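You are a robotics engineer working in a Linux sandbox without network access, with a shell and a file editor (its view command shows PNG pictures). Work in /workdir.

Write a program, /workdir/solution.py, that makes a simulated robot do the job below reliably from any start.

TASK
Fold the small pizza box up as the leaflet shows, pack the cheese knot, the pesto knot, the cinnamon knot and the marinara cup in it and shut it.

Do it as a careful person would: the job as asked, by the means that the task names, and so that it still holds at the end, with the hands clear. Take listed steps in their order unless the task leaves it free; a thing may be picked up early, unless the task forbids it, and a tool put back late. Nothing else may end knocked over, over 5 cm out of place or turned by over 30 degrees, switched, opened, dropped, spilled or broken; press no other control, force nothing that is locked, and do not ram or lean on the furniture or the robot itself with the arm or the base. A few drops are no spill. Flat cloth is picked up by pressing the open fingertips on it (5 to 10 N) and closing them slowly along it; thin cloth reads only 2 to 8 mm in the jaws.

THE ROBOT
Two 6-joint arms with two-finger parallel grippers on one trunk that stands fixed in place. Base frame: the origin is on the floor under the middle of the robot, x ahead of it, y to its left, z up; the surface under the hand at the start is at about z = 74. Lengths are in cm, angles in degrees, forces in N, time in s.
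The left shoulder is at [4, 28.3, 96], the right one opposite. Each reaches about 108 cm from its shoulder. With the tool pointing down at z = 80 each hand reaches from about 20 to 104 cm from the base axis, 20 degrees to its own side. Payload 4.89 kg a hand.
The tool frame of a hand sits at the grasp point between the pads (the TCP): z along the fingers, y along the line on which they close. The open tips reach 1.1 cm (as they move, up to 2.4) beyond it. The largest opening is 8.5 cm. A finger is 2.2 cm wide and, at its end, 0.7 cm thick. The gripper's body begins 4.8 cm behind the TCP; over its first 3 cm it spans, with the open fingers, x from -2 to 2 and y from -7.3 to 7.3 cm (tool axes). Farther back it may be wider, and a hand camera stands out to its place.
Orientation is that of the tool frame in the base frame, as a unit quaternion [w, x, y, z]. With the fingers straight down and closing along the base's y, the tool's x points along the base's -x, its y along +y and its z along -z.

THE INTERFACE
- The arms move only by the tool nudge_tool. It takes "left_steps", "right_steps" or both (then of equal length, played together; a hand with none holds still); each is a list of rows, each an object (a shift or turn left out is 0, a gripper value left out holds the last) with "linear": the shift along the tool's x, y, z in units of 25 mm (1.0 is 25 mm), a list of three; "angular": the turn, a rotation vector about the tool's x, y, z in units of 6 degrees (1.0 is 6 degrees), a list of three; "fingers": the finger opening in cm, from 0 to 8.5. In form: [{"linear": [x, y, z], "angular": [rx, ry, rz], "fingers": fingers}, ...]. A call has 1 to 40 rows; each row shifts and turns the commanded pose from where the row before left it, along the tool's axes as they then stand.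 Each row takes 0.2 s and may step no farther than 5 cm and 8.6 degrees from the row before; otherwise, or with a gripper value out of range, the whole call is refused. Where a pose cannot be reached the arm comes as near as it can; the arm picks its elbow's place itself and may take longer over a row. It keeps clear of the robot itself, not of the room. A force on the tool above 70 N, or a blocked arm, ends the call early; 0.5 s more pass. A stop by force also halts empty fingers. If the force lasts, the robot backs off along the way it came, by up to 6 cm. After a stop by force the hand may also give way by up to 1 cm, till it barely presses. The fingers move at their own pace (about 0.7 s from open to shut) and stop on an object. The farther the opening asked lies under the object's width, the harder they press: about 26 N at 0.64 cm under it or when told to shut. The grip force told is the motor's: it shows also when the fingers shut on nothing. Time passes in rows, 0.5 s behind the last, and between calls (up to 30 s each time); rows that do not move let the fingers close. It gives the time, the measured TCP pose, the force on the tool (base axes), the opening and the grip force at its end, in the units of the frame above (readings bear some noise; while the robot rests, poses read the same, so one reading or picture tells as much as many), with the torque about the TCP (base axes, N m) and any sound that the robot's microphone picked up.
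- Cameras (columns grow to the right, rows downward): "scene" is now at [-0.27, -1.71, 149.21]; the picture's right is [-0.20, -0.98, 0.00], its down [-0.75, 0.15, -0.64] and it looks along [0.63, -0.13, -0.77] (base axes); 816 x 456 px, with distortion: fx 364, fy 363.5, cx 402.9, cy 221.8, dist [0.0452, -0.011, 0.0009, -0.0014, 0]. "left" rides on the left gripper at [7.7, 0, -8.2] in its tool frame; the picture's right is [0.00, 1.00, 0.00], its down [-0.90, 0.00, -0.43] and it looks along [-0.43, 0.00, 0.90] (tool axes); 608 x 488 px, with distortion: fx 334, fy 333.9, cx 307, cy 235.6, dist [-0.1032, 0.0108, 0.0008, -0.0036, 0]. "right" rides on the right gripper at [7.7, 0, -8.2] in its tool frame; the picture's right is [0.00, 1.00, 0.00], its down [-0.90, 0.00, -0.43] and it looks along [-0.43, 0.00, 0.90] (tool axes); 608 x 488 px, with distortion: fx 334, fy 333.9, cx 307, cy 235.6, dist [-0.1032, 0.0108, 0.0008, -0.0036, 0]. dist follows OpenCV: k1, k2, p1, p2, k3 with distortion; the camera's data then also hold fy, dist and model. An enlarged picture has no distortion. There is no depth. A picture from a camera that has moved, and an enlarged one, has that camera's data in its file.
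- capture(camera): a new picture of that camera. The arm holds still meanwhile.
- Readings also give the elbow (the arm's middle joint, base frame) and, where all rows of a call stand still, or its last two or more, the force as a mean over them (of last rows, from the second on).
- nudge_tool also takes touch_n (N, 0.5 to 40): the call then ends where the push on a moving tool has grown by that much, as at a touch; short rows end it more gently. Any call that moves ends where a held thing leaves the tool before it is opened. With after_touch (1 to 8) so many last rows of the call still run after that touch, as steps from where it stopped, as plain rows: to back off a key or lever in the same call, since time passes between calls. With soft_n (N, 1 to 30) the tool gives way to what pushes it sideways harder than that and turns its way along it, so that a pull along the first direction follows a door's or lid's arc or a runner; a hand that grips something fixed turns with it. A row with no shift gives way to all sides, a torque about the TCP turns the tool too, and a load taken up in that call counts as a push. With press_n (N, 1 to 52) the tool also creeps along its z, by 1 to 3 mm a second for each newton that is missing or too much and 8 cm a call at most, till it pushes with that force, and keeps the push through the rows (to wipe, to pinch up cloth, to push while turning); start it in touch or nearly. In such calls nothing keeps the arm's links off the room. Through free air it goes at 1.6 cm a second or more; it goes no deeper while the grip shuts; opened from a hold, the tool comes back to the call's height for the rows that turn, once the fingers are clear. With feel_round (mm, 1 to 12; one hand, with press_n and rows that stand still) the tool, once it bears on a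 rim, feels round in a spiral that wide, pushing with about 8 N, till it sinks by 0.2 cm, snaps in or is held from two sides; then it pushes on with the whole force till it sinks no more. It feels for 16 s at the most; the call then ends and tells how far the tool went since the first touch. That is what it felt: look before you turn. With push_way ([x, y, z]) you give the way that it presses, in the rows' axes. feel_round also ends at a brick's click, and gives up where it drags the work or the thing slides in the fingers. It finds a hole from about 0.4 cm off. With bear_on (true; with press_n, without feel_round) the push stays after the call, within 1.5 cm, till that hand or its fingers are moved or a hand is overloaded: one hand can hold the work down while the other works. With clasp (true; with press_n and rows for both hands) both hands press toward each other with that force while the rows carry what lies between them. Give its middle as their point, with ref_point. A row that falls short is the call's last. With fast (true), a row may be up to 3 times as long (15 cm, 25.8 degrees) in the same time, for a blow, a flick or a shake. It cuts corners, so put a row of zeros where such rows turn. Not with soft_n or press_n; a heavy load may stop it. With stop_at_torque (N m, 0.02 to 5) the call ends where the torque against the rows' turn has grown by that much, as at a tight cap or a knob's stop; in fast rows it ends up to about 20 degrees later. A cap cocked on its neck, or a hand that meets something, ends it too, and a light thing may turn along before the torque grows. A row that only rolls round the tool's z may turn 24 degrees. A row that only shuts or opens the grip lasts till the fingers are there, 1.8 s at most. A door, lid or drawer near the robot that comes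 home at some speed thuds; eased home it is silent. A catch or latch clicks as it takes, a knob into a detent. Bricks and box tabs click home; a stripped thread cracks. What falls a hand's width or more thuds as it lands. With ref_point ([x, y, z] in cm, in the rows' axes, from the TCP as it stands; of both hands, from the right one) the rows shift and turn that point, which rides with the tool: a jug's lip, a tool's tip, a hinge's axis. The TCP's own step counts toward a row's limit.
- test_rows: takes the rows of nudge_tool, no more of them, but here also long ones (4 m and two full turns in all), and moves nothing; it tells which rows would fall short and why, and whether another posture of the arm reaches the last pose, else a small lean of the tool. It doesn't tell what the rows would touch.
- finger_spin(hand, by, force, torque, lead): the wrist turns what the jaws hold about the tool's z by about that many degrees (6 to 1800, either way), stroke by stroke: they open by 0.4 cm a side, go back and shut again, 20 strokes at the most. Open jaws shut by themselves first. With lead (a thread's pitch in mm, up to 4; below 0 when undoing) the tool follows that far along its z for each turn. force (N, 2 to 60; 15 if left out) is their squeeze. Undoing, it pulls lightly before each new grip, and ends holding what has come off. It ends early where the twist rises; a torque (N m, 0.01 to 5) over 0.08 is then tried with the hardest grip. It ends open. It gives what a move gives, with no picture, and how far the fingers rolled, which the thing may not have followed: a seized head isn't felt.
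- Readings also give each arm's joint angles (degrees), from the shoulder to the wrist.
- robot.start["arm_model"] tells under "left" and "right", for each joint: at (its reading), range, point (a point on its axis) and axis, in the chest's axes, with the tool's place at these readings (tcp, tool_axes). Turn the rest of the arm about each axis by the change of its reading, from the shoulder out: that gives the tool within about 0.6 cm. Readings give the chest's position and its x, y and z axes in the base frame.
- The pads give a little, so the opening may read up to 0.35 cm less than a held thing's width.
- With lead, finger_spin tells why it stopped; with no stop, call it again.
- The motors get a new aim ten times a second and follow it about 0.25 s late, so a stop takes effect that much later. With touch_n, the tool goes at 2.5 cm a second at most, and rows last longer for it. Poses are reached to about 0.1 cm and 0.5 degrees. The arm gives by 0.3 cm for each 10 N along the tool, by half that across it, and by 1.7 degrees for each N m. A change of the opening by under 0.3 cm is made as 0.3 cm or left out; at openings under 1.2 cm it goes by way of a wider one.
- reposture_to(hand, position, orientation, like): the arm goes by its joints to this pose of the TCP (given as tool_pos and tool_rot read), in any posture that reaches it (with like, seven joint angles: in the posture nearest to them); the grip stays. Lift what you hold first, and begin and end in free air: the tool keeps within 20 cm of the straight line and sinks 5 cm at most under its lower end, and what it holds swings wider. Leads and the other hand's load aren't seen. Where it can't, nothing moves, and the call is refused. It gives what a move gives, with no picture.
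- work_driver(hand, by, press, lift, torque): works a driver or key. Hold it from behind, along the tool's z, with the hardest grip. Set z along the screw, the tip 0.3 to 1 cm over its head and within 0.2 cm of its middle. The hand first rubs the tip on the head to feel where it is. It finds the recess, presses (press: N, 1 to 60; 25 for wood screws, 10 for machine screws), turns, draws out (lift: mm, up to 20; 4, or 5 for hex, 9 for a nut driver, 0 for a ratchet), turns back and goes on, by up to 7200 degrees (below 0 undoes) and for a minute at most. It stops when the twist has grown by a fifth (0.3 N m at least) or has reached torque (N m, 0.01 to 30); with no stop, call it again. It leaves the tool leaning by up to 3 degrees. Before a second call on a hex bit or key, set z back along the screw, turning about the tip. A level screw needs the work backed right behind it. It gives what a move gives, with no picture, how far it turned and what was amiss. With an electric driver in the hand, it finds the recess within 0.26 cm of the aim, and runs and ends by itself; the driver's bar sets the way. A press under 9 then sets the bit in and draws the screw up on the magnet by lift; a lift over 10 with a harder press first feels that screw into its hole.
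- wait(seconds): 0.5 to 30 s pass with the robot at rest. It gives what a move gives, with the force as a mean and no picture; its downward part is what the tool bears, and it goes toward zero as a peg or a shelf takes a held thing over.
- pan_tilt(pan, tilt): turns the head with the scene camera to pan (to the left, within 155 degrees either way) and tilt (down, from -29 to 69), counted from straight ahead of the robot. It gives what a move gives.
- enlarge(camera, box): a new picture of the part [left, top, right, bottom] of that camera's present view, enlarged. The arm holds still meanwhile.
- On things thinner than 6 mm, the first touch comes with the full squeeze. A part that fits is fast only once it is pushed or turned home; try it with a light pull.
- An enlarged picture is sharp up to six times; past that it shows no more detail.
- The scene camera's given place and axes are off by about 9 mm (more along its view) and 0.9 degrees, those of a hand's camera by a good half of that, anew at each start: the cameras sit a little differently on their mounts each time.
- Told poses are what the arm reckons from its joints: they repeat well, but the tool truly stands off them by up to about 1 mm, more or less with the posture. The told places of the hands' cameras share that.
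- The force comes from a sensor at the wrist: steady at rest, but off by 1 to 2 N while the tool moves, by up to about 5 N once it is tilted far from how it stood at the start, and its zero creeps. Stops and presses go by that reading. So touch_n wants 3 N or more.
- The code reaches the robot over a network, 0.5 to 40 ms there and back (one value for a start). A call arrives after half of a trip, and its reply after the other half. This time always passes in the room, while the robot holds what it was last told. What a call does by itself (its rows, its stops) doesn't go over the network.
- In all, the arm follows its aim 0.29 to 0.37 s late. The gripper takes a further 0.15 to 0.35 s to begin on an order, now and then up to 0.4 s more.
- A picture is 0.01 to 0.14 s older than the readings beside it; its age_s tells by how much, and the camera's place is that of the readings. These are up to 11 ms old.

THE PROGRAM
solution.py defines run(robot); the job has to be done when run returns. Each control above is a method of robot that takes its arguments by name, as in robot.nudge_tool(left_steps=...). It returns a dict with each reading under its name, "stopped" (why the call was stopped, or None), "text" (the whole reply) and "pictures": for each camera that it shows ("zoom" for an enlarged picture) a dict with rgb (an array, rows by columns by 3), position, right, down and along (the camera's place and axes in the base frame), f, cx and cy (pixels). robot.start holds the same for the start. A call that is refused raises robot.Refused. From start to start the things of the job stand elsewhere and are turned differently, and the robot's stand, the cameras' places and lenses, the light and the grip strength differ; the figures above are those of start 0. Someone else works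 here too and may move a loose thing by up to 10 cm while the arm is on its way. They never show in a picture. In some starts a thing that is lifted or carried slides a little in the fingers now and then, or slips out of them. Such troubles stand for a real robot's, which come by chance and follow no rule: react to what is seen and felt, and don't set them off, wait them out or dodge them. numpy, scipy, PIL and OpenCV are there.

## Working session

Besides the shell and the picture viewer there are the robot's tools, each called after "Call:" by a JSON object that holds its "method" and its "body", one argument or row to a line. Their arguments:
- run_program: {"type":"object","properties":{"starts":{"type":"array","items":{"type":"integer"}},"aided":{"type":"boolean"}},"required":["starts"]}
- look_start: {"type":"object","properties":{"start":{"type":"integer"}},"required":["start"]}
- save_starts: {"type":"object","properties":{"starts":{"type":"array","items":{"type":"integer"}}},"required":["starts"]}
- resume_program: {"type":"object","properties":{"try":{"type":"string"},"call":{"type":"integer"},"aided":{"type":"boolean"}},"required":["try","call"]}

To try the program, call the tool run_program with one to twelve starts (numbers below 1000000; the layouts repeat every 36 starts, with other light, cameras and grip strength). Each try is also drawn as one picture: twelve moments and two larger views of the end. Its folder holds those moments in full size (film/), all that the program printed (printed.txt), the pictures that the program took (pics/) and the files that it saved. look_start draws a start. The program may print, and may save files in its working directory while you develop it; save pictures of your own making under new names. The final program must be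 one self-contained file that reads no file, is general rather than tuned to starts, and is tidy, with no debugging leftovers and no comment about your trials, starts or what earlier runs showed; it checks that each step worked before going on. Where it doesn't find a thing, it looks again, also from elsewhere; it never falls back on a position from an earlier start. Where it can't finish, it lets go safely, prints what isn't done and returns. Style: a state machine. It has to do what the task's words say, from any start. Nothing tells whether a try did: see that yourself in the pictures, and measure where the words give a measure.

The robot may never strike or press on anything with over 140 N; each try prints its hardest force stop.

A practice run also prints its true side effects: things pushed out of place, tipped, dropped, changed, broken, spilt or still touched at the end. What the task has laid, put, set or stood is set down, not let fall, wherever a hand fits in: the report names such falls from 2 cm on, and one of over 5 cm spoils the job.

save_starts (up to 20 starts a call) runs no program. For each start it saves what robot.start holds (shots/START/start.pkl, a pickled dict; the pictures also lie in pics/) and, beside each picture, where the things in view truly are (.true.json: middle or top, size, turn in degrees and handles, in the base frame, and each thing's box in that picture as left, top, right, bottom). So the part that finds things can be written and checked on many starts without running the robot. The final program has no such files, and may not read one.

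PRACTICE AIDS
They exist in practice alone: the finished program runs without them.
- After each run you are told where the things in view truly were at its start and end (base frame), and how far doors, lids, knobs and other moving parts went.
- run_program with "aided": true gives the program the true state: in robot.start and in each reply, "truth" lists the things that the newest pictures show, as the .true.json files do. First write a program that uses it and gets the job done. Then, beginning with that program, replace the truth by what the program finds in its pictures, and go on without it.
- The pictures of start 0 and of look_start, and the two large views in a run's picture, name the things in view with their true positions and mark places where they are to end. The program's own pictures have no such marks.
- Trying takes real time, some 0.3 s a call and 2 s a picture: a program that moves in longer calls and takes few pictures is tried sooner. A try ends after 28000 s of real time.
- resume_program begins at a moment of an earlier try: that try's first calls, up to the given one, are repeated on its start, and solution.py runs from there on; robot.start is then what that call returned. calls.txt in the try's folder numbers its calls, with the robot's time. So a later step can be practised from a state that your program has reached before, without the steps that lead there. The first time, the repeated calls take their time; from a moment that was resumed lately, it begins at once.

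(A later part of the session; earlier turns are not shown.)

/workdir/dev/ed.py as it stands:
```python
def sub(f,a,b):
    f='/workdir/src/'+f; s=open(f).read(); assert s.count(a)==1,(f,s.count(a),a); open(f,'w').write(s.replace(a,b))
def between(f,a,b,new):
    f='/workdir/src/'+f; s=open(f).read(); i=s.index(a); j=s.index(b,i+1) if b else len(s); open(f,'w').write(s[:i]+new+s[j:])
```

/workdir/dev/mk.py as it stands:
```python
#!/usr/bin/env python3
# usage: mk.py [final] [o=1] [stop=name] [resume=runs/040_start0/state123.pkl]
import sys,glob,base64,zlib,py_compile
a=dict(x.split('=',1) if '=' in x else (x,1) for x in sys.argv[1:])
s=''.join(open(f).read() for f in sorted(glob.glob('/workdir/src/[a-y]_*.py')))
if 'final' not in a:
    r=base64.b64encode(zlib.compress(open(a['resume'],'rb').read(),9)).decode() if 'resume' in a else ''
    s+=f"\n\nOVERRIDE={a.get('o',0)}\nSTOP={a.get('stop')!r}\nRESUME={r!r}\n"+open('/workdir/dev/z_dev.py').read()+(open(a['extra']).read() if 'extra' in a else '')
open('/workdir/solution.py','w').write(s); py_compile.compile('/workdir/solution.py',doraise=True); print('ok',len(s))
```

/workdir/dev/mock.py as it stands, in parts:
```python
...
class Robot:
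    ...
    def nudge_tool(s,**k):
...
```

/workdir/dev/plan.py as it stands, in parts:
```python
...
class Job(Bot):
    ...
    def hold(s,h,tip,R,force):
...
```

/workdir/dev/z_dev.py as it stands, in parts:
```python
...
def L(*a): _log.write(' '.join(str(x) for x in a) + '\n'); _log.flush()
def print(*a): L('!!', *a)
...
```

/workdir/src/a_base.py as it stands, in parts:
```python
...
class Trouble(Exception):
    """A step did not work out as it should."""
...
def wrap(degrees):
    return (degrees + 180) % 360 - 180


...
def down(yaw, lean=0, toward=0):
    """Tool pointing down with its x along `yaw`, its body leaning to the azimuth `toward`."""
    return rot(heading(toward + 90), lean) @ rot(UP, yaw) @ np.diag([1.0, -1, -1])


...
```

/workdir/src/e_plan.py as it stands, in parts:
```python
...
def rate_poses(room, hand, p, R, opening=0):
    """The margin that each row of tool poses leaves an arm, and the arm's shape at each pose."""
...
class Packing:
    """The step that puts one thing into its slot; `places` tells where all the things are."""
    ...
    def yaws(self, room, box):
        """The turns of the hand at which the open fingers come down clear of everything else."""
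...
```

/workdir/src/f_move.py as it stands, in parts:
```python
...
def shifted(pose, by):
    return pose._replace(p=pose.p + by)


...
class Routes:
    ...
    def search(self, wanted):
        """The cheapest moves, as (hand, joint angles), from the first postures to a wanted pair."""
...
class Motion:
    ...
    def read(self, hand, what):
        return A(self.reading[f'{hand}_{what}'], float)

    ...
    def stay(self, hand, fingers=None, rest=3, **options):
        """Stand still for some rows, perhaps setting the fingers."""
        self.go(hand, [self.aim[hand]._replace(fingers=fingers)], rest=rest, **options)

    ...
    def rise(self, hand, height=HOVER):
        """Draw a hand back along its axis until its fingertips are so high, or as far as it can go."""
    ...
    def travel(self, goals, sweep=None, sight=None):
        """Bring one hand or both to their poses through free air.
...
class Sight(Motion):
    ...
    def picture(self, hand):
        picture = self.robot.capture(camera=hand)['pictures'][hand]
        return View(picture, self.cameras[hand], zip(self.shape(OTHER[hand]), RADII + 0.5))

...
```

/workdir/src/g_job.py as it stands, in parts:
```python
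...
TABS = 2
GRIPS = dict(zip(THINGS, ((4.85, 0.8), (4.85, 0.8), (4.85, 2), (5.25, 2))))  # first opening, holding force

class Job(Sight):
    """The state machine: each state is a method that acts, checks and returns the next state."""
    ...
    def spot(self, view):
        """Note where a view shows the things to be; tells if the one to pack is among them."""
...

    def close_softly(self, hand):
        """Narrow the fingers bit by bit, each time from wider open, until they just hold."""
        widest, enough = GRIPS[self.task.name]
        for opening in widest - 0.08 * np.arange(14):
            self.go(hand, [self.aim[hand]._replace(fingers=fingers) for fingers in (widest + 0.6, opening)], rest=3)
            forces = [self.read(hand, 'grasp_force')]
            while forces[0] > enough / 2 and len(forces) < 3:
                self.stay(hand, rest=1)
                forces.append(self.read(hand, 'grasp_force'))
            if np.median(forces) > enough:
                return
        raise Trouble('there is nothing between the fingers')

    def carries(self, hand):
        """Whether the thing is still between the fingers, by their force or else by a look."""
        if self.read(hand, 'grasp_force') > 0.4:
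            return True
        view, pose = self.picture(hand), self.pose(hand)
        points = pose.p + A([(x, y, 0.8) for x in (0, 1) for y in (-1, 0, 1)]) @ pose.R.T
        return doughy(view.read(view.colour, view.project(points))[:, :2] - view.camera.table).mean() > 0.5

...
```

```bash
cd /workdir && cat dev/ed.py && cat > /tmp/e.py <<'E'
exec(open('/workdir/dev/ed.py').read())
sub('g_job.py', "GRIPS = dict(zip(THINGS, ((4.85, 0.8), (4.85, 0.8), (4.85, 2), (5.25, 2))))  # first opening, holding force",
 "GRIPS = dict(zip(THINGS, ((4.85, 0.08), (4.85, 0.08), (4.85, 0.03), (4.75, 0.3))))  # first opening, step")
between('g_job.py', "    def close_softly(self, hand):", "    def carries(self, hand):", '''    def close_softly(self, hand):
        """Narrow the fingers bit by bit, each time from wider open, until they just hold."""
        first, step = GRIPS[self.task.name]
        for opening in np.arange(first, 3.8, -step):
            self.go(hand, [self.aim[hand]._replace(fingers=fingers) for fingers in (5.45, opening)], rest=3)
            forces = [self.read(hand, 'grasp_force')]
            while forces[0] > 0.3 and len(forces) < 3:
                self.stay(hand, rest=1)
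                forces.append(self.read(hand, 'grasp_force'))
            if np.mean(forces) > 0.8:
                return
        raise Trouble('there is nothing between the fingers')

''')
E
python3 /tmp/e.py; cat > dev/x_grip.py <<'E'

def experiment(self):
    self.views = []
    for k, name in enumerate(THINGS):
        task = self.task = Packing(name, SLOTS[k], self.places)
        place = self.places[name]
        best = (-9,)
        for hand in HANDS:
            for yaw in task.yaws(self.room, self.box):
                m = rate_poses(self.room, hand, A([[[*place, TABLE + 13], [*place, TABLE + 9]]]), A([[down(yaw)] * 2]), 6)[0][0]
                best = max(best, (min(m, 5) - abs(wrap(yaw - 180)) / 100, hand, yaw))
        _, hand, yaw = best
        self.travel({hand: Pose(A([*place, TABLE + 13]), down(yaw), 7)})
        for rep in range((3, 3, 9, 3)[k]):
            if rep % 3 == 0:
                self.go(hand, [Pose(A([*self.places[name], TABLE + 13]), down(yaw), 7)], rest=2)
                self.spot(self.picture(hand))
            grip = Pose(A([*self.places[name], TABLE + 3.05]), down(yaw))
            self.go(hand, [grip], rest=1)
            L('## TRIAL', name, rep)
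            try: self.close_softly(hand)
            except Trouble as e: L('!!', e)
            up = shifted(grip, 4 * UP); turned = Pose(up.p, down(yaw + 25))
            self.go(hand, [up], step=2, rest=2)
            self.go(hand, [shifted(turned, 3 * UP), up, shifted(up, 1.5 * grip.R[:, 1] + UP), up], step=2, rest=2)
            f = []
            for _ in range(3): self.stay(hand, rest=1); f.append(float(self.read(hand, 'grasp_force')))
            L('## UP', self.read(hand, 'opening'), f)
            self.go(hand, [grip], step=0.8, rest=1)
            self.stay(hand, 6.5)
            grip = None
        self.rise(hand)
    self.done.update(t.name for g in self.groups for t in g)
Job.choose = experiment
E
python3 dev/mk.py o=0 extra=dev/x_grip.py
```

```text
def sub(f,a,b):
    f='/workdir/src/'+f; s=open(f).read(); assert s.count(a)==1,(f,s.count(a),a); open(f,'w').write(s.replace(a,b))
def between(f,a,b,new):
    f='/workdir/src/'+f; s=open(f).read(); i=s.index(a); j=s.index(b,i+1) if b else len(s); open(f,'w').write(s[:i]+new+s[j:])
ok 103687
```

Call:
{"method": "run_program", "body": {
  "starts": [0,1,16,18,89],
  "aided": true
}}

```text
start 0: the program ran to its end; ended at 622 s after 365 calls; force stops 0; side effects: none; picture: runs/053_start0/film.png
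truly, at the start (base frame, cm): small pizza box middle [78.5, -23.0, 74.1], turned -136.0 degrees; cheese knot middle [51.6, 12.8, 75.7], turned -92.0 degrees; small pizza box inside top [78.6, -23.1, 74.3], turned -136.0 degrees; pesto knot middle [51.3, 4.4, 75.7], turned -42.0 degrees; cinnamon knot middle [60.0, 12.6, 75.7], turned 8.0 degrees; marinara cup middle [59.7, 4.2, 75.7], turned -92.0 degrees; small pizza box right front ear middle [61.6, -22.2, 74.1], turned to -0.0 degrees (shut 90.0, open 0.0); order tray middle [55.6, 8.5, 74.6], turned -92.0 degrees; small pizza box inner wall middle [66.1, -10.0, 74.1], turned to 0.0 degrees (shut 90.0, open 0.0); small pizza box wall top middle [68.1, -12.1, 74.1], turned to -0.0 degrees (shut 90.0, open 0.0); small pizza box front wall middle [70.1, -14.1, 74.1], turned to -0.0 degrees (shut 90.0, open 0.0); small pizza box right side middle [70.0, -31.1, 74.1], turned to 0.0 degrees (shut 90.0, open 0.0); small pizza box left front ear middle [78.5, -6.1, 74.1], turned to -0.0 degrees (shut 90.0, open 0.0)
truly, at the end (base frame, cm): small pizza box middle [78.5, -23.0, 74.1], turned -136.0 degrees; cheese knot middle [51.7, 12.6, 75.7], turned -94.0 degrees; small pizza box inside top [78.6, -23.1, 74.3], turned -136.0 degrees; pesto knot middle [51.5, 4.4, 75.7], turned -39.0 degrees; cinnamon knot middle [60.2, 12.0, 75.7], turned 9.0 degrees; marinara cup middle [59.8, 4.0, 75.7], turned -94.0 degrees; order tray middle [55.6, 8.5, 74.6], turned -92.0 degrees; small pizza box inner wall middle [66.1, -10.0, 74.1], turned to 0.0 degrees (shut 90.0, open 0.0); small pizza box wall top middle [68.1, -12.1, 74.1], turned to -0.0 degrees (shut 90.0, open 0.0); small pizza box front wall middle [70.1,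 -14.1, 74.1], turned to -0.0 degrees (shut 90.0, open 0.0); small pizza box left front ear middle [78.5, -6.1, 74.1], turned to -0.0 degrees (shut 90.0, open 0.0); small pizza box right front ear middle [61.6, -22.2, 74.1], turned to -0.0 degrees (shut 90.0, open 0.0); small pizza box left side middle [87.0, -14.9, 74.1], turned to 0.0 degrees (shut 90.0, open 0.0); small pizza box right side middle [70.0, -31.1, 74.1], turned to 0.0 degrees (shut 90.0, open 0.0); box leaflet middle [101.3, 3.7, 87.3], turned -43.0 degrees
truly, parts that move: small pizza box right front ear turns from 90 (shut) to 0 (open) degrees: -0 at the start, -0 to -0 on the way, -0 at the end; small pizza box inner wall turns from 90 (shut) to 0 (open) degrees: 0 at the start, 0 to 0 on the way, 0 at the end; small pizza box wall top turns from 90 (shut) to 0 (open) degrees: -0 at the start, -0 to -0 on the way, -0 at the end; small pizza box front wall turns from 90 (shut) to 0 (open) degrees: -0 at the start, -0 to -0 on the way, -0 at the end; small pizza box right side turns from 90 (shut) to 0 (open) degrees: 0 at the start, 0 to 0 on the way, 0 at the end; small pizza box left front ear turns from 90 (shut) to 0 (open) degrees: -0 at the start, -0 to -0 on the way, -0 at the end; small pizza box left side turns from 90 (shut) to 0 (open) degrees: 0 at the start, 0 to 0 on the way, 0 at the end; small pizza box back wall turns from 90 (shut) to 0 (open) degrees: -0 at the start, -0 to -0 on the way, -0 at the end

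start 1: the program ran to its end; ended at 609 s after 352 calls; force stops 0; side effects: none; picture: runs/053_start1/film.png
truly, at the start (base frame, cm): small pizza box middle [83.0, -19.7, 74.1], turned -171.0 degrees; cheese knot middle [57.4, 5.7, 75.7], turned 1.0 degrees; small pizza box inside top [83.0, -19.9, 74.3], turned -171.0 degrees; pesto knot middle [65.8, 5.9, 75.7], turned 51.0 degrees; cinnamon knot middle [57.3, 14.1, 75.7], turned 101.0 degrees; marinara cup middle [65.7, 14.3, 75.7], turned 1.0 degrees; small pizza box right back ear middle [73.2, -33.5, 74.1], turned to 0.0 degrees (shut 90.0, open 0.0); small pizza box right lid wing middle [76.0, -45.3, 74.1], turned to 0.0 degrees (shut 90.0, open 0.0); order tray middle [61.6, 10.0, 74.6], turned 1.0 degrees; small pizza box right side middle [71.4, -21.5, 74.1], turned to 0.0 degrees (shut 90.0, open 0.0); small pizza box back wall middle [84.8, -31.8, 74.1], turned to -0.0 degrees (shut 90.0, open 0.0); small pizza box lid middle [86.6, -43.3, 74.1], turned to -0.0 degrees (shut 90.0, open 0.0); small pizza box lid flap middle [88.3, -54.5, 74.1], turned to 0.0 degrees (shut 90.0, open 0.0); small pizza box right front ear middle [69.5, -9.3, 74.1], turned to -0.0 degrees (shut 90.0, open 0.0); small pizza box left lid wing middle [97.2, -42.1, 74.1], turned to 0.0 degrees (shut 90.0, open 0.0); small pizza box left back ear middle [96.4, -30.0, 74.1], turned to 0.0 degrees (shut 90.0, open 0.0)
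truly, at the end (base frame, cm): small pizza box middle [83.0, -19.7, 74.1], turned -171.0 degrees; cheese knot middle [57.4, 5.6, 75.7], turned 0.0 degrees; small pizza box inside top [83.0, -19.9, 74.3], turned -171.0 degrees; pesto knot middle [65.7, 5.8, 75.7], turned 53.0 degrees; cinnamon knot middle [57.3, 14.1, 75.7], turned 101.0 degrees; marinara cup middle [65.6, 14.3, 75.7], turned 1.0 degrees; order tray middle [61.6, 10.0, 74.6], turned 1.0 degrees; small pizza box inner wall middle [80.3, -1.9, 74.1], turned to 0.0 degrees (shut 90.0, open 0.0); small pizza box right front ear middle [69.5, -9.3, 74.1], turned to -0.0 degrees (shut 90.0, open 0.0); small pizza box wall top middle [80.7, -4.7, 74.1], turned to -0.0 degrees (shut 90.0, open 0.0); small pizza box front wall middle [81.1, -7.6, 74.1], turned to -0.0 degrees (shut 90.0, open 0.0); small pizza box left front ear middle [92.7, -5.8, 74.1], turned to -0.0 degrees (shut 90.0, open 0.0); small pizza box right side middle [71.4, -21.5, 74.1], turned to 0.0 degrees (shut 90.0, open 0.0)
truly, parts that move: small pizza box right back ear turns from 90 (shut) to 0 (open) degrees: 0 at the start, 0 to 0 on the way, 0 at the end; small pizza box right lid wing turns from 90 (shut) to 0 (open) degrees: 0 at the start, 0 to 0 on the way, 0 at the end; small pizza box right side turns from 90 (shut) to 0 (open) degrees: 0 at the start, 0 to 0 on the way, 0 at the end; small pizza box back wall turns from 90 (shut) to 0 (open) degrees: -0 at the start, -0 to -0 on the way, -0 at the end; small pizza box lid turns from 90 (shut) to 0 (open) degrees: -0 at the start, -0 to -0 on the way, -0 at the end; small pizza box lid flap turns from 90 (shut) to 0 (open) degrees: 0 at the start, 0 to 0 on the way, 0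 at the end; small pizza box right front ear turns from 90 (shut) to 0 (open) degrees: -0 at the start, -0 to -0 on the way, -0 at the end; small pizza box left lid wing turns from 90 (shut) to 0 (open) degrees: 0 at the start, 0 to 0 on the way, 0 at the end

start 16: the program ran to its end; ended at 712 s after 396 calls; force stops 0; side effects: none; picture: runs/053_start16/film.png
truly, at the start (base frame, cm): small pizza box middle [75.9, -4.1, 74.1], turned -156.0 degrees; cheese knot middle [38.5, 21.2, 75.7], turned -86.0 degrees; small pizza box inside top [76.0, -4.2, 74.3], turned -156.0 degrees; pesto knot middle [39.0, 12.8, 75.7], turned -36.0 degrees; cinnamon knot middle [46.9, 21.7, 75.7], turned 14.0 degrees; marinara cup middle [47.4, 13.3, 75.7], turned -86.0 degrees; small pizza box right side middle [65.2, -8.9, 74.1], turned to 0.0 degrees (shut 90.0, open 0.0); small pizza box right front ear middle [60.3, 2.3, 74.1], turned to -0.0 degrees (shut 90.0, open 0.0); small pizza box right back ear middle [70.2, -20.0, 74.1], turned to 0.0 degrees (shut 90.0, open 0.0); small pizza box front wall middle [70.9, 7.1, 74.1], turned to -0.0 degrees (shut 90.0, open 0.0); small pizza box wall top middle [69.8, 9.7, 74.1], turned to -0.0 degrees (shut 90.0, open 0.0); order tray middle [43.0, 17.2, 74.6], turned -86.0 degrees; small pizza box inner wall middle [68.6, 12.3, 74.1], turned to 0.0 degrees (shut 90.0, open 0.0); small pizza box back wall middle [80.9, -15.2, 74.1], turned to -0.0 degrees (shut 90.0, open 0.0); small pizza box right lid wing middle [76.1, -30.6, 74.1], turned to 0.0 degrees (shut 90.0, open 0.0); small pizza box left side middle [86.6, 0.7, 74.1], turned to 0.0 degrees (shut 90.0, open 0.0)
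truly, at the end (base frame, cm): small pizza box middle [75.9, -4.1, 74.1], turned -156.0 degrees; cheese knot middle [38.4, 21.0, 75.7], turned -84.0 degrees; small pizza box inside top [76.0, -4.2, 74.3], turned -156.0 degrees; pesto knot middle [38.9, 12.6, 75.7], turned -40.0 degrees; cinnamon knot middle [46.7, 21.4, 75.7], turned 17.0 degrees; marinara cup middle [47.3, 13.3, 75.7], turned -86.0 degrees; order tray middle [43.0, 17.2, 74.6], turned -86.0 degrees; small pizza box right front ear middle [60.3, 2.3, 74.1], turned to -0.0 degrees (shut 90.0, open 0.0); small pizza box inner wall middle [68.6, 12.3, 74.1], turned to 0.0 degrees (shut 90.0, open 0.0); small pizza box wall top middle [69.8, 9.7, 74.1], turned to -0.0 degrees (shut 90.0, open 0.0); small pizza box front wall middle [70.9, 7.1, 74.1], turned to -0.0 degrees (shut 90.0, open 0.0); small pizza box right side middle [65.2, -8.9, 74.1], turned to 0.0 degrees (shut 90.0, open 0.0); small pizza box left front ear middle [81.6, 11.9, 74.1], turned to -0.0 degrees (shut 90.0, open 0.0); small pizza box right back ear middle [70.2, -20.0, 74.1], turned to 0.0 degrees (shut 90.0, open 0.0); small pizza box left side middle [86.6, 0.7, 74.1], turned to 0.0 degrees (shut 90.0, open 0.0)
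truly, parts that move: small pizza box right side turns from 90 (shut) to 0 (open) degrees: 0 at the start, 0 to 0 on the way, 0 at the end; small pizza box right front ear turns from 90 (shut) to 0 (open) degrees: -0 at the start, -0 to -0 on the way, -0 at the end; small pizza box right back ear turns from 90 (shut) to 0 (open) degrees: 0 at the start, 0 to 0 on the way, 0 at the end; small pizza box front wall turns from 90 (shut) to 0 (open) degrees: -0 at the start, -0 to -0 on the way, -0 at the end; small pizza box wall top turns from 90 (shut) to 0 (open) degrees: -0 at the start, -0 to -0 on the way, -0 at the end; small pizza box inner wall turns from 90 (shut) to 0 (open) degrees: 0 at the start, 0 to 0 on the way, 0 at the end; small pizza box back wall turns from 90 (shut) to 0 (open) degrees: -0 at the start, -0 to -0 on the way, -0 at the end; small pizza box right lid wing turns from 90 (shut) to 0 (open) degrees: 0 at the start, 0 to 0 on the way, 0 at the end

start 18: the program ran to its end; ended at 701 s after 388 calls; force stops 0; side effects: none; picture: runs/053_start18/film.png
truly, at the start (base frame, cm): small pizza box middle [71.1, -18.8, 74.1], turned -153.0 degrees; cheese knot middle [39.9, 3.0, 75.7], turned -24.0 degrees; small pizza box inside top [71.2, -19.0, 74.3], turned -153.0 degrees; pesto knot middle [47.6, -0.5, 75.7], turned 26.0 degrees; cinnamon knot middle [43.4, 10.6, 75.7], turned 76.0 degrees; marinara cup middle [51.0, 7.2, 75.7], turned -24.0 degrees; small pizza box right side middle [60.7, -24.1, 74.1], turned to -0.0 degrees (shut 90.0, open 0.0); small pizza box right front ear middle [55.2, -13.2, 74.1], turned to -0.0 degrees (shut 90.0, open 0.0); small pizza box right back ear middle [66.2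, -35.0, 74.1], turned to 0.0 degrees (shut 90.0, open 0.0); order tray middle [45.5, 5.1, 74.6], turned -24.0 degrees; small pizza box inner wall middle [63.1, -2.8, 74.1], turned to -0.0 degrees (shut 90.0, open 0.0); small pizza box front wall middle [65.6, -7.9, 74.1], turned to -0.0 degrees (shut 90.0, open 0.0); small pizza box wall top middle [64.3, -5.3, 74.1], turned to -0.0 degrees (shut 90.0, open 0.0); small pizza box left front ear middle [76.1, -2.6, 74.1], turned to -0.0 degrees (shut 90.0, open 0.0); small pizza box back wall middle [76.7, -29.8, 74.1], turned to -0.0 degrees (shut 90.0, open 0.0); small pizza box right lid wing middle [72.5, -45.3, 74.1], turned to 0.0 degrees (shut 90.0, open 0.0)
truly, at the end (base frame, cm): small pizza box middle [71.1, -18.8, 74.1], turned -153.0 degrees; cheese knot middle [39.9, 2.9, 75.7], turned -22.0 degrees; small pizza box inside top [71.2, -19.0, 74.3], turned -153.0 degrees; pesto knot middle [47.5, -0.6, 75.7], turned 27.0 degrees; cinnamon knot middle [43.4, 10.9, 75.7], turned 71.0 degrees; marinara cup middle [50.9, 7.3, 75.7], turned -25.0 degrees; order tray middle [45.5, 5.1, 74.6], turned -24.0 degrees; small pizza box inner wall middle [63.1, -2.8, 74.1], turned to -0.0 degrees (shut 90.0, open 0.0); small pizza box wall top middle [64.3, -5.3, 74.1], turned to -0.0 degrees (shut 90.0, open 0.0); small pizza box right front ear middle [55.2, -13.2, 74.1], turned to -0.0 degrees (shut 90.0, open 0.0); small pizza box front wall middle [65.6, -7.9, 74.1], turned to -0.0 degrees (shut 90.0, open 0.0); small pizza box left front ear middle [76.1, -2.6, 74.1], turned to -0.0 degrees (shut 90.0, open 0.0); small pizza box right side middle [60.7, -24.1, 74.1], turned to -0.0 degrees (shut 90.0, open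 0.0); small pizza box left side middle [81.6, -13.6, 74.1], turned to -0.0 degrees (shut 90.0, open 0.0); small pizza box right back ear middle [66.2, -35.0, 74.1], turned to 0.0 degrees (shut 90.0, open 0.0)
truly, parts that move: small pizza box right side turns from 90 (shut) to 0 (open) degrees: -0 at the start, -0 to -0 on the way, -0 at the end; small pizza box right front ear turns from 90 (shut) to 0 (open) degrees: -0 at the start, -0 to -0 on the way, -0 at the end; small pizza box right back ear turns from 90 (shut) to 0 (open) degrees: 0 at the start, 0 to 0 on the way, 0 at the end; small pizza box inner wall turns from 90 (shut) to 0 (open) degrees: -0 at the start, -0 to -0 on the way, -0 at the end; small pizza box front wall turns from 90 (shut) to 0 (open) degrees: -0 at the start, -0 to -0 on the way, -0 at the end; small pizza box wall top turns from 90 (shut) to 0 (open) degrees: -0 at the start, -0 to -0 on the way, -0 at the end; small pizza box left front ear turns from 90 (shut) to 0 (open) degrees: -0 at the start, -0 to -0 on the way, -0 at the end; small pizza box back wall turns from 90 (shut) to 0 (open) degrees: -0 at the start, -0 to -0 on the way, -0 at the end

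start 89: the program ran to its end; ended at 561 s after 333 calls; force stops 0; side effects: none; picture: runs/053_start89/film.png
truly, at the start (base frame, cm): small pizza box middle [44.5, -56.4, 74.1], turned 164.0 degrees; cheese knot middle [34.1, -27.2, 75.7], turned 17.0 degrees; small pizza box inside top [44.4, -56.6, 74.3], turned 164.0 degrees; pesto knot middle [42.1, -24.8, 75.7], turned 67.0 degrees; cinnamon knot middle [31.6, -19.2, 75.7], turned 117.0 degrees; marinara cup middle [39.6, -16.7, 75.7], turned 17.0 degrees; small pizza box right side middle [33.2, -53.1, 74.1], turned to 0.0 degrees (shut 90.0, open 0.0); small pizza box right front ear middle [36.7, -41.3, 74.1], turned to -0.0 degrees (shut 90.0, open 0.0); small pizza box front wall middle [47.9, -44.7, 74.1], turned to -0.0 degrees (shut 90.0, open 0.0); small pizza box wall top middle [48.7, -41.9, 74.1], turned to -0.0 degrees (shut 90.0, open 0.0); small pizza box inner wall middle [49.5, -39.2, 74.1], turned to 0.0 degrees (shut 90.0, open 0.0); small pizza box right back ear middle [29.8, -64.8, 74.1], turned to 0.0 degrees (shut 90.0, open 0.0); small pizza box back wall middle [41.0, -68.1, 74.1], turned to -0.0 degrees (shut 90.0, open 0.0); small pizza box left side middle [55.7, -59.7, 74.1], turned to 0.0 degrees (shut 90.0, open 0.0); small pizza box left front ear middle [59.1, -48.0, 74.1], turned to -0.0 degrees (shut 90.0, open 0.0); small pizza box left back ear middle [52.2, -71.4, 74.1], turned to 0.0 degrees (shut 90.0, open 0.0)
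truly, at the end (base frame, cm): small pizza box middle [44.5, -56.4, 74.1], turned 164.0 degrees; cheese knot middle [34.0, -27.1, 75.7], turned 17.0 degrees; small pizza box inside top [44.4, -56.6, 74.3], turned 164.0 degrees; pesto knot middle [42.1, -24.6, 75.7], turned 67.0 degrees; cinnamon knot middle [31.7, -19.0, 75.7], turned 117.0 degrees; marinara cup middle [39.7, -16.6, 75.7], turned 17.0 degrees; order tray middle [36.8, -22.0, 74.6], turned 17.0 degrees; small pizza box inner wall middle [49.5, -39.2, 74.1], turned to 0.0 degrees (shut 90.0, open 0.0); small pizza box right front ear middle [36.7, -41.3, 74.1], turned to -0.0 degrees (shut 90.0, open 0.0); small pizza box wall top middle [48.7, -41.9, 74.1], turned to -0.0 degrees (shut 90.0, open 0.0); small pizza box front wall middle [47.9, -44.7, 74.1], turned to -0.0 degrees (shut 90.0, open 0.0); small pizza box left front ear middle [59.1, -48.0, 74.1], turned to -0.0 degrees (shut 90.0, open 0.0); small pizza box right side middle [33.2, -53.1, 74.1], turned to 0.0 degrees (shut 90.0, open 0.0)
truly, parts that move: small pizza box right side turns from 90 (shut) to 0 (open) degrees: 0 at the start, 0 to 0 on the way, 0 at the end; small pizza box right front ear turns from 90 (shut) to 0 (open) degrees: -0 at the start, -0 to -0 on the way, -0 at the end; small pizza box front wall turns from 90 (shut) to 0 (open) degrees: -0 at the start, -0 to -0 on the way, -0 at the end; small pizza box wall top turns from 90 (shut) to 0 (open) degrees: -0 at the start, -0 to -0 on the way, -0 at the end; small pizza box inner wall turns from 90 (shut) to 0 (open) degrees: 0 at the start, 0 to 0 on the way, 0 at the end; small pizza box right back ear turns from 90 (shut) to 0 (open) degrees: 0 at the start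, 0 to 0 on the way, 0 at the end; small pizza box back wall turns from 90 (shut) to 0 (open) degrees: -0 at the start, -0 to -0 on the way, -0 at the end; small pizza box left side turns from 90 (shut) to 0 (open) degrees: 0 at the start, 0 to 0 on the way, 0 at the end
```

```bash
cd /workdir && cat > dev/gx.py <<'E'
import glob,re,os,sys
for d in sorted(glob.glob('/workdir/runs/'+sys.argv[1]+'*')):
    print(os.path.basename(d)); last=None; row=[]
    for l in open(d+'/log.txt'):
        if l.startswith('## TRIAL'): name=l.split()[2][:4]; Ls=[]; n=0
        m=re.search(r' n(\d+) tip.* op (\S+) gf (\S+)',l)
        if m and 'left the' in l: Ls.append(f"L{m[2]}/{m[3]}")
        if l.startswith('## UP'):
            f=eval(l[l.index('['):]); row.append((name,f"{l.split()[2]}:{sum(f)/3:.1f}"+''.join(Ls)))
    for nm in ('chee','pest','cinn','mari'): print('  ',nm,*[r for n,r in row if n==nm])
E
python3 dev/gx.py 053
```

```text
053_start0
   chee 4.44:0.6 4.44:0.7 4.44:0.9L4.52/0.1L4.44/0.7
   pest 4.48:0.8L4.64/0.1 4.56:0.4 4.48:1.1L4.64/0.0
   cinn 4.72:1.2 4.72:1.3 4.72:1.2 4.72:1.3 4.76:0.4 4.72:1.2 4.72:1.3 4.72:1.3 4.76:0.5
   mari 5.12:17.5 5.08:17.5 5.08:17.3
053_start1
   chee 4.45:1.2L4.64/0.2 4.71:0.4 4.56:0.7
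   pest 4.52:0.7 4.56:0.5 4.6:0.4L4.64/0.8
   cinn 4.77:1.0 4.77:0.6 4.77:1.1 4.77:1.1 4.77:0.6 4.77:0.7 4.77:0.7 4.77:1.0 4.77:1.1
   mari 5.17:20.5 5.17:20.6 5.17:20.7
053_start16
   chee 4.49:1.0 4.52:0.6 4.46:1.0
   pest 4.55:0.8 4.52:0.9 4.52:1.2
   cinn 4.55:1.3 4.59:1.0 4.52:1.4 4.49:1.1 4.52:0.9 4.55:0.8 4.52:1.1 4.52:1.1 4.52:0.8
   mari 5.12:16.9 5.12:16.2 5.12:17.1
053_start18
   chee 4.45:1.1L4.52/0.0 4.41:0.7 4.52:0.8
   pest 4.56:0.5 4.41:0.6 4.64:0.6
   cinn 4.67:0.6 4.6:1.0 4.64:0.5 4.56:1.2 4.6:0.7 4.56:1.1 4.56:1.4 4.52:1.3 4.52:1.0
   mari 5.13:18.1 5.13:18.7 5.13:18.2
053_start89
   chee 4.75:0.4 4.6:0.7 4.56:0.6
   pest 4.56:1.2 4.56:0.7 4.44:0.4
   cinn 4.72:1.2 4.72:1.0 4.75:0.8 4.75:0.7 4.72:1.2 4.72:1.1 4.75:0.8 4.72:1.1 4.72:1.2
   mari 5.12:20.2 5.12:20.3 5.12:20.4
```

```bash
cd /workdir && for r in 051_start75 051_start102 051_start103 050_start34 051_start81; do echo "#### $r"; grep -n -B7 "passed its limit" runs/$r/log.txt | grep -v "^--" | grep -v "!!" | cut -c1-135 | grep -v "locate" | head -9; done
```

```text
#### 051_start75
300-  [294] t=707.1 l n4 tip [ 3.1  29.03  2.04] F [ 0.98 -0.11 -0.1 ] op 0.0 gf 18.2 | [ 44.  -67.8 -18. ] FLAP=69 RW=92 RBE=92 LS=91 
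301-  [295] t=709.0 l n8 tip [ 3.08 29.05  0.84] F [ 1.34 -1.25  0.6 ] op 0.0 gf 14.8 stopped in row 7 (left hand): the force on the to
302-  [296] t=711.1 l n7 tip [ 3.1  29.05  0.82] F [-8.36 -7.06 42.6 ] op 0.0 gf 15.2 | [ 44.  -67.8 -18. ] FLAP=69 RW=92 RBE=92 LS=91 
303-  [297] t=717.3 r n5 tip [-15.01  25.49   0.63] F [ 0.32 -0.   -0.2 ] op 0.0 gf 19.3 | [ 44.  -67.8 -18. ] FLAP=69 RW=92 RBE=92 LS=
304-  [298] t=718.6 r n3 tip [-15.02  25.48   0.61] F [ 0.32 -0.   -0.2 ] op 0.0 gf 19.4 | [ 44.  -67.8 -18. ] FLAP=69 RW=92 RBE=92 LS=
305-  [299] t=719.7 r n2 tip [-14.53  25.5    0.08] F [0.54 0.28 0.2 ] op 0.0 gf 19.1 | [ 44.  -67.8 -18. ] FLAP=69 RW=92 RBE=92 LS=91 
306:  [300] t=721.1 r n6 tip [-13.84  25.47   0.03] F [0.51 0.06 0.2 ] op 0.0 gf 19.2 stopped in row 5 (right hand): the force on the t
316-  [309] t=737.7 l n4 tip [ 2.99 29.    2.09] F [-0.27 -0.82 -0.5 ] op 0.0 gf 17.9 | [ 44.5 -67.8 -17. ] FLAP=69 RW=92 RBE=92 LS=91 
317-  [310] t=739.6 l n8 tip [ 2.96 28.99  0.86] F [ 0.95 -1.07  0.6 ] op 0.0 gf 15.5 stopped in row 7 (left hand): the force on the to
#### 051_start102
334-  [324] t=776.2 l n4 tip [ 2.93 29.01  1.91] F [-0.29 -0.11 -1.  ] op 0.0 gf 17.5 | [ 49.1 -67.3  -3. ] FLAP=85 RW=93 RBE=95 LS=90 
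335-  [325] t=778.1 l n8 tip [ 2.91 28.98  0.63] F [-0.96 -0.85  0.4 ] op 0.0 gf 13.9 stopped in row 7 (left hand): the force on the to
336-  [326] t=780.2 l n7 tip [ 2.93 28.99  0.57] F [-8.95 -1.24 42.4 ] op 0.0 gf 14.3 | [ 49.1 -67.3  -3. ] FLAP=85 RW=93 RBE=95 LS=90 
337-  [327] t=786.4 r n5 tip [-14.97  25.44   0.62] F [-0.94  0.75 -0.4 ] op 0.0 gf 12.6 | [ 49.1 -67.3  -3. ] FLAP=85 RW=93 RBE=95 LS=
338-  [328] t=787.7 r n3 tip [-14.96  25.44   0.63] F [-0.63  0.57 -0.2 ] op 0.0 gf 12.4 | [ 49.1 -67.3  -3. ] FLAP=85 RW=93 RBE=95 LS=
339-  [329] t=788.8 r n2 tip [-14.6   25.57   0.06] F [-0.7   0.07 -0.9 ] op 0.0 gf 12.7 | [ 49.1 -67.3  -3. ] FLAP=85 RW=93 RBE=95 LS=
340:  [330] t=790.3 r n6 tip [-13.81  25.47   0.05] F [-0.29 -0.11 -0.5 ] op 0.0 gf 12.5 stopped in row 6 (right hand): the force on th
350-  [339] t=806.8 l n4 tip [ 3.   28.96  1.9 ] F [ 0.02 -0.5  -0.1 ] op 0.0 gf 17.9 | [ 50.  -67.3  -2. ] FLAP=85 RW=93 RBE=95 LS=90 
351-  [340] t=808.6 l n8 tip [ 2.99 28.95  0.63] F [ 0.42 -0.48  1.1 ] op 0.0 gf 14.5 stopped in row 7 (left hand): the force on the to
#### 051_start103
311-  [306] t=740.7 r n4 tip [-15.08  25.47   0.68] F [0.57 0.22 0.5 ] op 0.0 gf 30.8 | [ 45.2 -67.2 -12. ] FLAP=69 RW=93 RBE=92 LS=90 
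312-  [307] t=742.0 r n3 tip [-15.08  25.47   0.69] F [0.74 0.36 0.7 ] op 0.0 gf 30.8 | [ 45.2 -67.2 -12. ] FLAP=69 RW=93 RBE=92 LS=90 
313-  [308] t=743.2 r n3 tip [-14.58  25.6    0.03] F [0.82 0.48 1.1 ] op 0.0 gf 30.4 | [ 45.2 -67.2 -12. ] FLAP=69 RW=93 RBE=92 LS=90 
314-  [309] t=745.0 r n6 tip [-13.57  25.56   0.03] F [-16.53  -0.61   6.8 ] op 0.0 gf 28.1 | [ 46.  -67.3 -11. ] FLAP=69 RW=93 RBE=92 
315-  [310] t=746.4 r n4 tip [-13.45  25.56   0.03] F [-24.95  -1.87  10.  ] op 0.0 gf 27.8 | [ 46.2 -67.3 -11. ] FLAP=69 RW=93 RBE=92 
316-  [311] t=749.2 r n11 tip [-12.47  25.55   2.28] F [0.55 0.32 0.3 ] op 0.0 gf 30.2 | [ 46.5 -67.4 -11. ] FLAP=69 RW=93 RBE=92 LS=90
317-  [312] t=750.7 r n4 tip [-14.88  25.6    0.21] F [0.76 0.26 0.5 ] op 0.0 gf 30.4 | [ 46.5 -67.4 -11. ] FLAP=69 RW=93 RBE=92 LS=90 
318:  [313] t=751.6 r n1 tip [-14.68  25.5    0.03] F [0.88 0.7  0.7 ] op 0.0 gf 30.8 stopped in row 1 (right hand): the force on the t
#### 050_start34
22-  [31] t=63.9 l n4 tip [ 2.62 -3.04  2.07] F [-0.53 -0.61 -1.7 ] op 0.0 gf 28.0 | [  70.1  -21.1 -146. ] 
23-  [32] t=65.7 l n8 tip [ 2.62 -2.99  0.84] F [-0.39  0.5  -1.2 ] op 0.0 gf 24.7 stopped in row 7 (left hand): the force on the tool 
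24-  [33] t=67.8 l n7 tip [ 2.61 -3.02  0.83] F [ 3.58  4.58 43.6 ] op 0.0 gf 24.6 | [  70.1  -21.1 -146. ] 
25-  [34] t=73.8 r n4 tip [-16.23  -0.01   0.66] F [ 0.47 -0.2   0.2 ] op 0.0 gf 26.4 | [  70.1  -21.1 -146. ] 
26-  [35] t=75.1 r n3 tip [-16.23  -0.01   0.65] F [ 0.55 -0.25  0.2 ] op 0.0 gf 27.0 | [  70.1  -21.1 -146. ] 
27-  [36] t=76.1 r n2 tip [-15.85  -0.01   0.04] F [0.14 0.03 0.2 ] op 0.0 gf 26.5 | [  70.1  -21.1 -146. ] 
28:  [37] t=77.7 r n6 tip [-15.06   0.08   0.16] F [ 0.11 -0.19  0.2 ] op 0.0 gf 26.3 stopped in row 6 (left hand): the force on the to
#### 051_start81
186-  [185] t=444.8 l n5 tip [ -0.03 -21.03   0.06] F [-1.72 -9.33  2.5 ] op 0.0 gf 22.5 | [  36.4  -53.8 -177. ] RS=92 RFE=92 RBE=94 L
187-  [186] t=446.0 l n3 tip [ -0.04 -20.9    0.06] F [ -0.17 -10.5    3.3 ] op 0.0 gf 22.1 | [  36.4  -53.9 -177. ] RS=92 RFE=92 RBE=9
188-  [187] t=447.2 l n3 tip [ -0.04 -20.84   0.04] F [ -0.13 -11.81   1.9 ] op 0.0 gf 21.7 | [  36.4  -54.  -178. ] RS=92 RFE=92 RBE=9
189-  [188] t=448.4 l n3 tip [ -0.06 -20.82   0.04] F [  0.27 -14.13   2.6 ] op 0.0 gf 21.9 | [  36.4  -54.  -178. ] RS=92 RFE=92 RBE=9
190-  [189] t=451.6 l n13 tip [ -0.05 -20.58   3.18] F [-1.89 -8.82  1.4 ] op 0.0 gf 21.8 | [  36.4  -54.  -178. ] FW=7 WT=11 IW=10 RS=
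191-  [190] t=454.4 l n11 tip [  0.02 -18.48   4.54] F [-0.37  0.62 -0.6 ] op 0.0 gf 26.4 | [  36.4  -54.  -178. ] RS=92 RFE=92 RBE=94 
192-  [191] t=456.2 l n6 tip [  0.03 -22.11   0.13] F [-0.79  0.14 -0.4 ] op 0.0 gf 25.7 | [  36.4  -54.  -178. ] RS=92 RFE=92 RBE=94 L
193:  [192] t=457.4 l n40 tip [  0.02 -21.05   0.05] F [-1.25  1.16  0.3 ] op 0.0 gf 26.2 stopped in row 4 (right hand): the force on t
```

```bash
cd /workdir && grep -h "!!.*passed its limit" runs/051_start75/log.txt runs/051_start102/log.txt runs/051_start103/log.txt runs/050_start34/log.txt runs/051_start81/log.txt | cut -c1-420; grep -A4 "passed its limit" runs/051_start75/log.txt | cut -c1-140 | head -8; grep -n "\[33[6-9]\]\|\[34[0-9]\]" runs/051_start102/log.txt | cut -c1-150; grep -l "passed its limit" runs/04[4-7]*/log.txt
```

```text
!! fold panel: stopped in row 5 (right hand): the force on the tool passed its limit at 70 N (the readings are from after the stop); the commanded pose is now the measured one
!! fold panel: stopped in row 6 (right hand): the force on the tool passed its limit at 70 N (the readings are from after the stop); the commanded pose is now the measured one
!! fold panel: stopped in row 6 (right hand): the force on the tool passed its limit at 70 N (the readings are from after the stop); the commanded pose is now the measured one
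!! fold panel: stopped in row 6 (right hand): the force on the tool passed its limit at 70 N (the readings are from after the stop); the commanded pose is now the measured one
!! fold panel: stopped in row 1 (right hand): the force on the tool passed its limit at 70 N (the readings are from after the stop); the commanded pose is now the measured one
!! fold panel: stopped in row 6 (left hand): the force on the tool passed its limit at 70 N (the readings are from after the stop); the commanded pose is now the measured one
!! crease front: stopped in row 4 (right hand): the force on the tool passed its limit at 70 N (the readings are from after the stop); the commanded pose is now the measured one
  [300] t=721.1 r n6 tip [-13.84  25.47   0.03] F [0.51 0.06 0.2 ] op 0.0 gf 19.2 stopped in row 5 (right hand): the force on the tool passe
!! fold panel: stopped in row 5 (right hand): the force on the tool passed its limit at 70 N (the readings are from after the stop); the com
  [301] t=723.0 r n6 tip [-13.82  25.48  11.95] F [ 0.51  0.06 -0.2 ] op 0.0 gf 19.6 | [ 44.5 -67.9 -17. ] FLAP=69 RW=92 RBE=92 LS=91 LBE=92
  [302] t=725.1 l n7 tip [ 3.12 36.19 12.21] F [ 0.59 -0.86 -0.3 ] op 0.0 gf 18.8 | [ 44.5 -67.8 -17. ] FLAP=69 RW=92 RBE=92 LS=91 LBE=92
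  [303] t=728.4 r n8 tip [ 4.14  7.1  25.75] F [-0.6  -0.09  0.3 ] op 8.52 gf 0.0 | [ 44.5 -67.8 -17. ] WT=93 FLAP=69 RS=90 RW=92 RBE=92 LBE
 ~ [304] inspect err [-0.04 -0.01 -0.37] LW 0/0
--
  [315] t=751.9 r n6 tip [-13.65  25.48   0.04] F [-2.09  1.03  4.4 ] op 0.0 gf 20.0 stopped in row 6 (right hand): the force on the tool pa
348:  [336] t=801.6 l n5 tip [ 5.03 32.58 11.98] F [-0.09 -0.5   0.  ] op 0.0 gf 17.9 | [ 50.  -67.3  -2. ] FLAP=85 RW=93 RBE=95 LS=90 LBE=94
349: ~ [338] locate err [ 0.21 -0.04 -0.18] 
350:  [339] t=806.8 l n4 tip [ 3.   28.96  1.9 ] F [ 0.02 -0.5  -0.1 ] op 0.0 gf 17.9 | [ 50.  -67.3  -2. ] FLAP=85 RW=93 RBE=95 LS=90 LBE=94
351:  [340] t=808.6 l n8 tip [ 2.99 28.95  0.63] F [ 0.42 -0.48  1.1 ] op 0.0 gf 14.5 stopped in row 7 (left hand): the force on the tool changed by a
352:  [341] t=810.7 l n7 tip [ 2.99 28.94  0.55] F [-13.46   1.39  43.3 ] op 0.0 gf 14.1 | [ 50.  -67.3  -2. ] FLAP=85 RW=93 RBE=95 LS=90 LBE=94
353:  [342] t=816.9 r n5 tip [-14.93  25.47   0.57] F [-0.42  0.58 -0.6 ] op 0.0 gf 19.1 | [ 50.  -67.3  -2. ] FLAP=85 RW=93 RBE=95 LS=90 LBE=94
354:  [343] t=818.2 r n3 tip [-14.94  25.46   0.57] F [-0.6  -0.02 -0.7 ] op 0.0 gf 19.3 | [ 50.  -67.3  -2. ] FLAP=85 RW=93 RBE=95 LS=90 LBE=94
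355:  [344] t=819.2 r n2 tip [-14.59  25.53   0.05] F [-0.51  0.28 -0.2 ] op 0.0 gf 19.6 | [ 50.  -67.3  -2. ] FLAP=85 RW=93 RBE=95 LS=90 LBE=94
356:  [345] t=820.9 r n6 tip [-13.69  25.47   0.03] F [-1.01  0.36 -0.7 ] op 0.0 gf 19.7 stopped in row 6 (right hand): the force on the tool passed i
358:  [346] t=822.8 r n6 tip [-13.49  25.57  12.02] F [-0.51  0.18 -1.5 ] op 0.0 gf 19.0 | [ 51.1 -67.3  -1. ] FLAP=85 RW=93 RBE=95 LS=90 LBE=94
359:  [347] t=824.7 l n6 tip [ 5.7  32.88 11.97] F [ 0.1  0.1 -0.7] op 0.0 gf 17.6 | [ 51.1 -67.3  -1. ] FLAP=85 RW=93 RBE=95 LS=90 LBE=94
360:  [348] t=828.0 r n8 tip [ 4.1   6.96 25.63] F [ 0.16  1.01 -1.2 ] op 8.52 gf 0.2 | [ 51.1 -67.3  -1. ] FLAP=85 RS=91 RW=93 RBE=95 LBE=94
361: ~ [349] inspect err [ 0.24 -0.    0.  ] LW 0/0
362:== [348] t=828.0 slide_box  box [  51.34  -67.31 -361.  ]
runs/046_start5/log.txt
runs/046_start9/log.txt
```

```bash
cd /workdir && cat > solution.py <<'E'
import time, numpy as np
from scipy.spatial.transform import Rotation
np.set_printoptions(precision=2, suppress=True, linewidth=200)
def run(robot):
    f = open('log.txt', 'w')
    def L(*a): f.write(' '.join(map(str, a)) + '\n'); f.flush()
    r = robot.start
    R = Rotation.from_quat(np.roll(r['right_tool_rot'], -1)).as_matrix()
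    d = np.array([np.cos(np.radians(-3)), np.sin(np.radians(-3)), 0])
    def show(r): L(r['clock'], 'R', r['right_tool_pos'], r['right_force'], r['right_torque'], 'L', r['left_tool_pos'], r['left_force'], r['right_joint angles'], r['stopped'], [t for t in r['text'].split('\n') if 'heard' in t or 'reach' in t])
    show(r)
    for k in range(12):
        r = robot.nudge_tool(right_steps=[{'linear': (R.T @ d * 0.1 / 2.5).tolist()}, {}]); show(r)
        if r['stopped']: break
    robot.capture(camera='left'); robot.capture(camera='right'); robot.capture(camera='scene')
E
echo
```

```text
(no output)
```

Call:
{"method": "resume_program", "body": {
  "try": "051_start102",
  "call": 329,
  "aided": true
}}

```text
start 102: the program ran to its end; ended at 802 s after 15 calls; force stops 0; side effects: knot box lid is still touched; knot box left dust is still touched; picture: runs/054_start102/film.png
truly, at the start (base frame, cm): small pizza box middle [44.9, -64.5, 74.1], turned -171.0 degrees; cheese knot middle [41.7, -21.6, 75.7], turned 33.0 degrees; small pizza box inside top [44.9, -64.7, 74.3], turned -171.0 degrees; pesto knot middle [48.7, -17.1, 75.7], turned 83.0 degrees; cinnamon knot middle [37.1, -14.5, 75.7], turned 133.0 degrees; marinara cup middle [44.2, -10.0, 75.7], turned 33.0 degrees; order tray middle [42.9, -15.8, 74.6], turned 33.0 degrees; small pizza box front wall middle [42.9, -52.4, 74.1], turned to -0.0 degrees (shut 90.0, open 0.0); small pizza box right side middle [33.3, -66.4, 74.1], turned to 0.0 degrees (shut 90.0, open 0.0); small pizza box left side middle [56.4, -62.7, 74.1], turned to 0.0 degrees (shut 90.0, open 0.0); small pizza box wall top middle [42.5, -49.6, 74.1], turned to -0.0 degrees (shut 90.0, open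 0.0); small pizza box back wall middle [46.8, -76.6, 74.1], turned to -0.0 degrees (shut 90.0, open 0.0); small pizza box right front ear middle [31.4, -54.2, 74.1], turned to -0.0 degrees (shut 90.0, open 0.0); small pizza box left front ear middle [54.5, -50.6, 74.1], turned to -0.0 degrees (shut 90.0, open 0.0); small pizza box inner wall middle [42.1, -46.8, 74.1], turned to -0.0 degrees (shut 90.0, open 0.0); small pizza box right back ear middle [35.2, -78.4, 74.1], turned to 0.0 degrees (shut 90.0, open 0.0)
truly, at the end (base frame, cm): small pizza box middle [49.5, -67.3, 74.2], turned -2.0 degrees; cheese knot middle [41.7, -21.6, 75.7], turned 33.0 degrees; pesto knot middle [48.7, -17.1, 75.7], turned 83.0 degrees; cinnamon knot middle [37.1, -14.5, 75.7], turned 133.0 degrees; marinara cup middle [44.2, -10.0, 75.7], turned 33.0 degrees; small pizza box left lid wing middle [39.8, -42.6, 74.2], turned to 0.0 degrees (shut 90.0, open 0.0); small pizza box lid flap middle [50.8, -34.0, 76.2], turned to 84.8 degrees (shut 90.0, open 0.0); small pizza box lid middle [50.5, -43.4, 74.1], turned to 0.0 degrees (shut 90.0, open 0.0); small pizza box right lid wing middle [59.1, -43.4, 76.2], turned to 92.7 degrees (shut 90.0, open 0.0); small pizza box back wall middle [50.0, -55.1, 74.2], turned to -0.0 degrees (shut 90.0, open 0.0); small pizza box left back ear middle [43.6, -57.9, 76.7], turned to 93.8 degrees (shut 90.0, open 0.0); small pizza box right back ear middle [56.1, -58.5, 76.6], turned to 94.8 degrees (shut 90.0, open 0.0); order tray middle [42.9, -15.8, 74.6], turned 33.0 degrees; small pizza box left side middle [40.3, -66.9, 76.7], turned to 90.3 degrees (shut 90.0, open 0.0); box leaflet middle [77.1, -52.2, 87.3], turned -103.0 degrees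; small pizza box right side middle [58.6, -67.6, 76.7], turned to 91.3 degrees (shut 90.0, open 0.0)
truly, parts that move: small pizza box front wall turns from 90 (shut) to 0 (open) degrees: -0 at the start, -0 to 90 on the way, 89.5 at the end; small pizza box right side turns from 90 (shut) to 0 (open) degrees: 0 at the start, 0 to 159.7 on the way, 91.3 at the end; small pizza box left side turns from 90 (shut) to 0 (open) degrees: 0 at the start, 0 to 157.7 on the way, 90.3 at the end; small pizza box wall top turns from 90 (shut) to 0 (open) degrees: -0 at the start, -0.1 to 97.4 on the way, 92.9 at the end; small pizza box back wall turns from 90 (shut) to 0 (open) degrees: -0 at the start, -1.3 to 0.1 on the way, -0 at the end; small pizza box right front ear turns from 90 (shut) to 0 (open) degrees: -0 at the start, -74.6 to 157.6 on the way, 89.6 at the end; small pizza box left front ear turns from 90 (shut) to 0 (open) degrees: -0 at the start, -68 to 166.1 on the way, 89.6 at the end; small pizza box inner wall turns from 90 (shut) to 0 (open) degrees: -0 at the start, -0 to 106.8 on the way, 86.3 at the end
```

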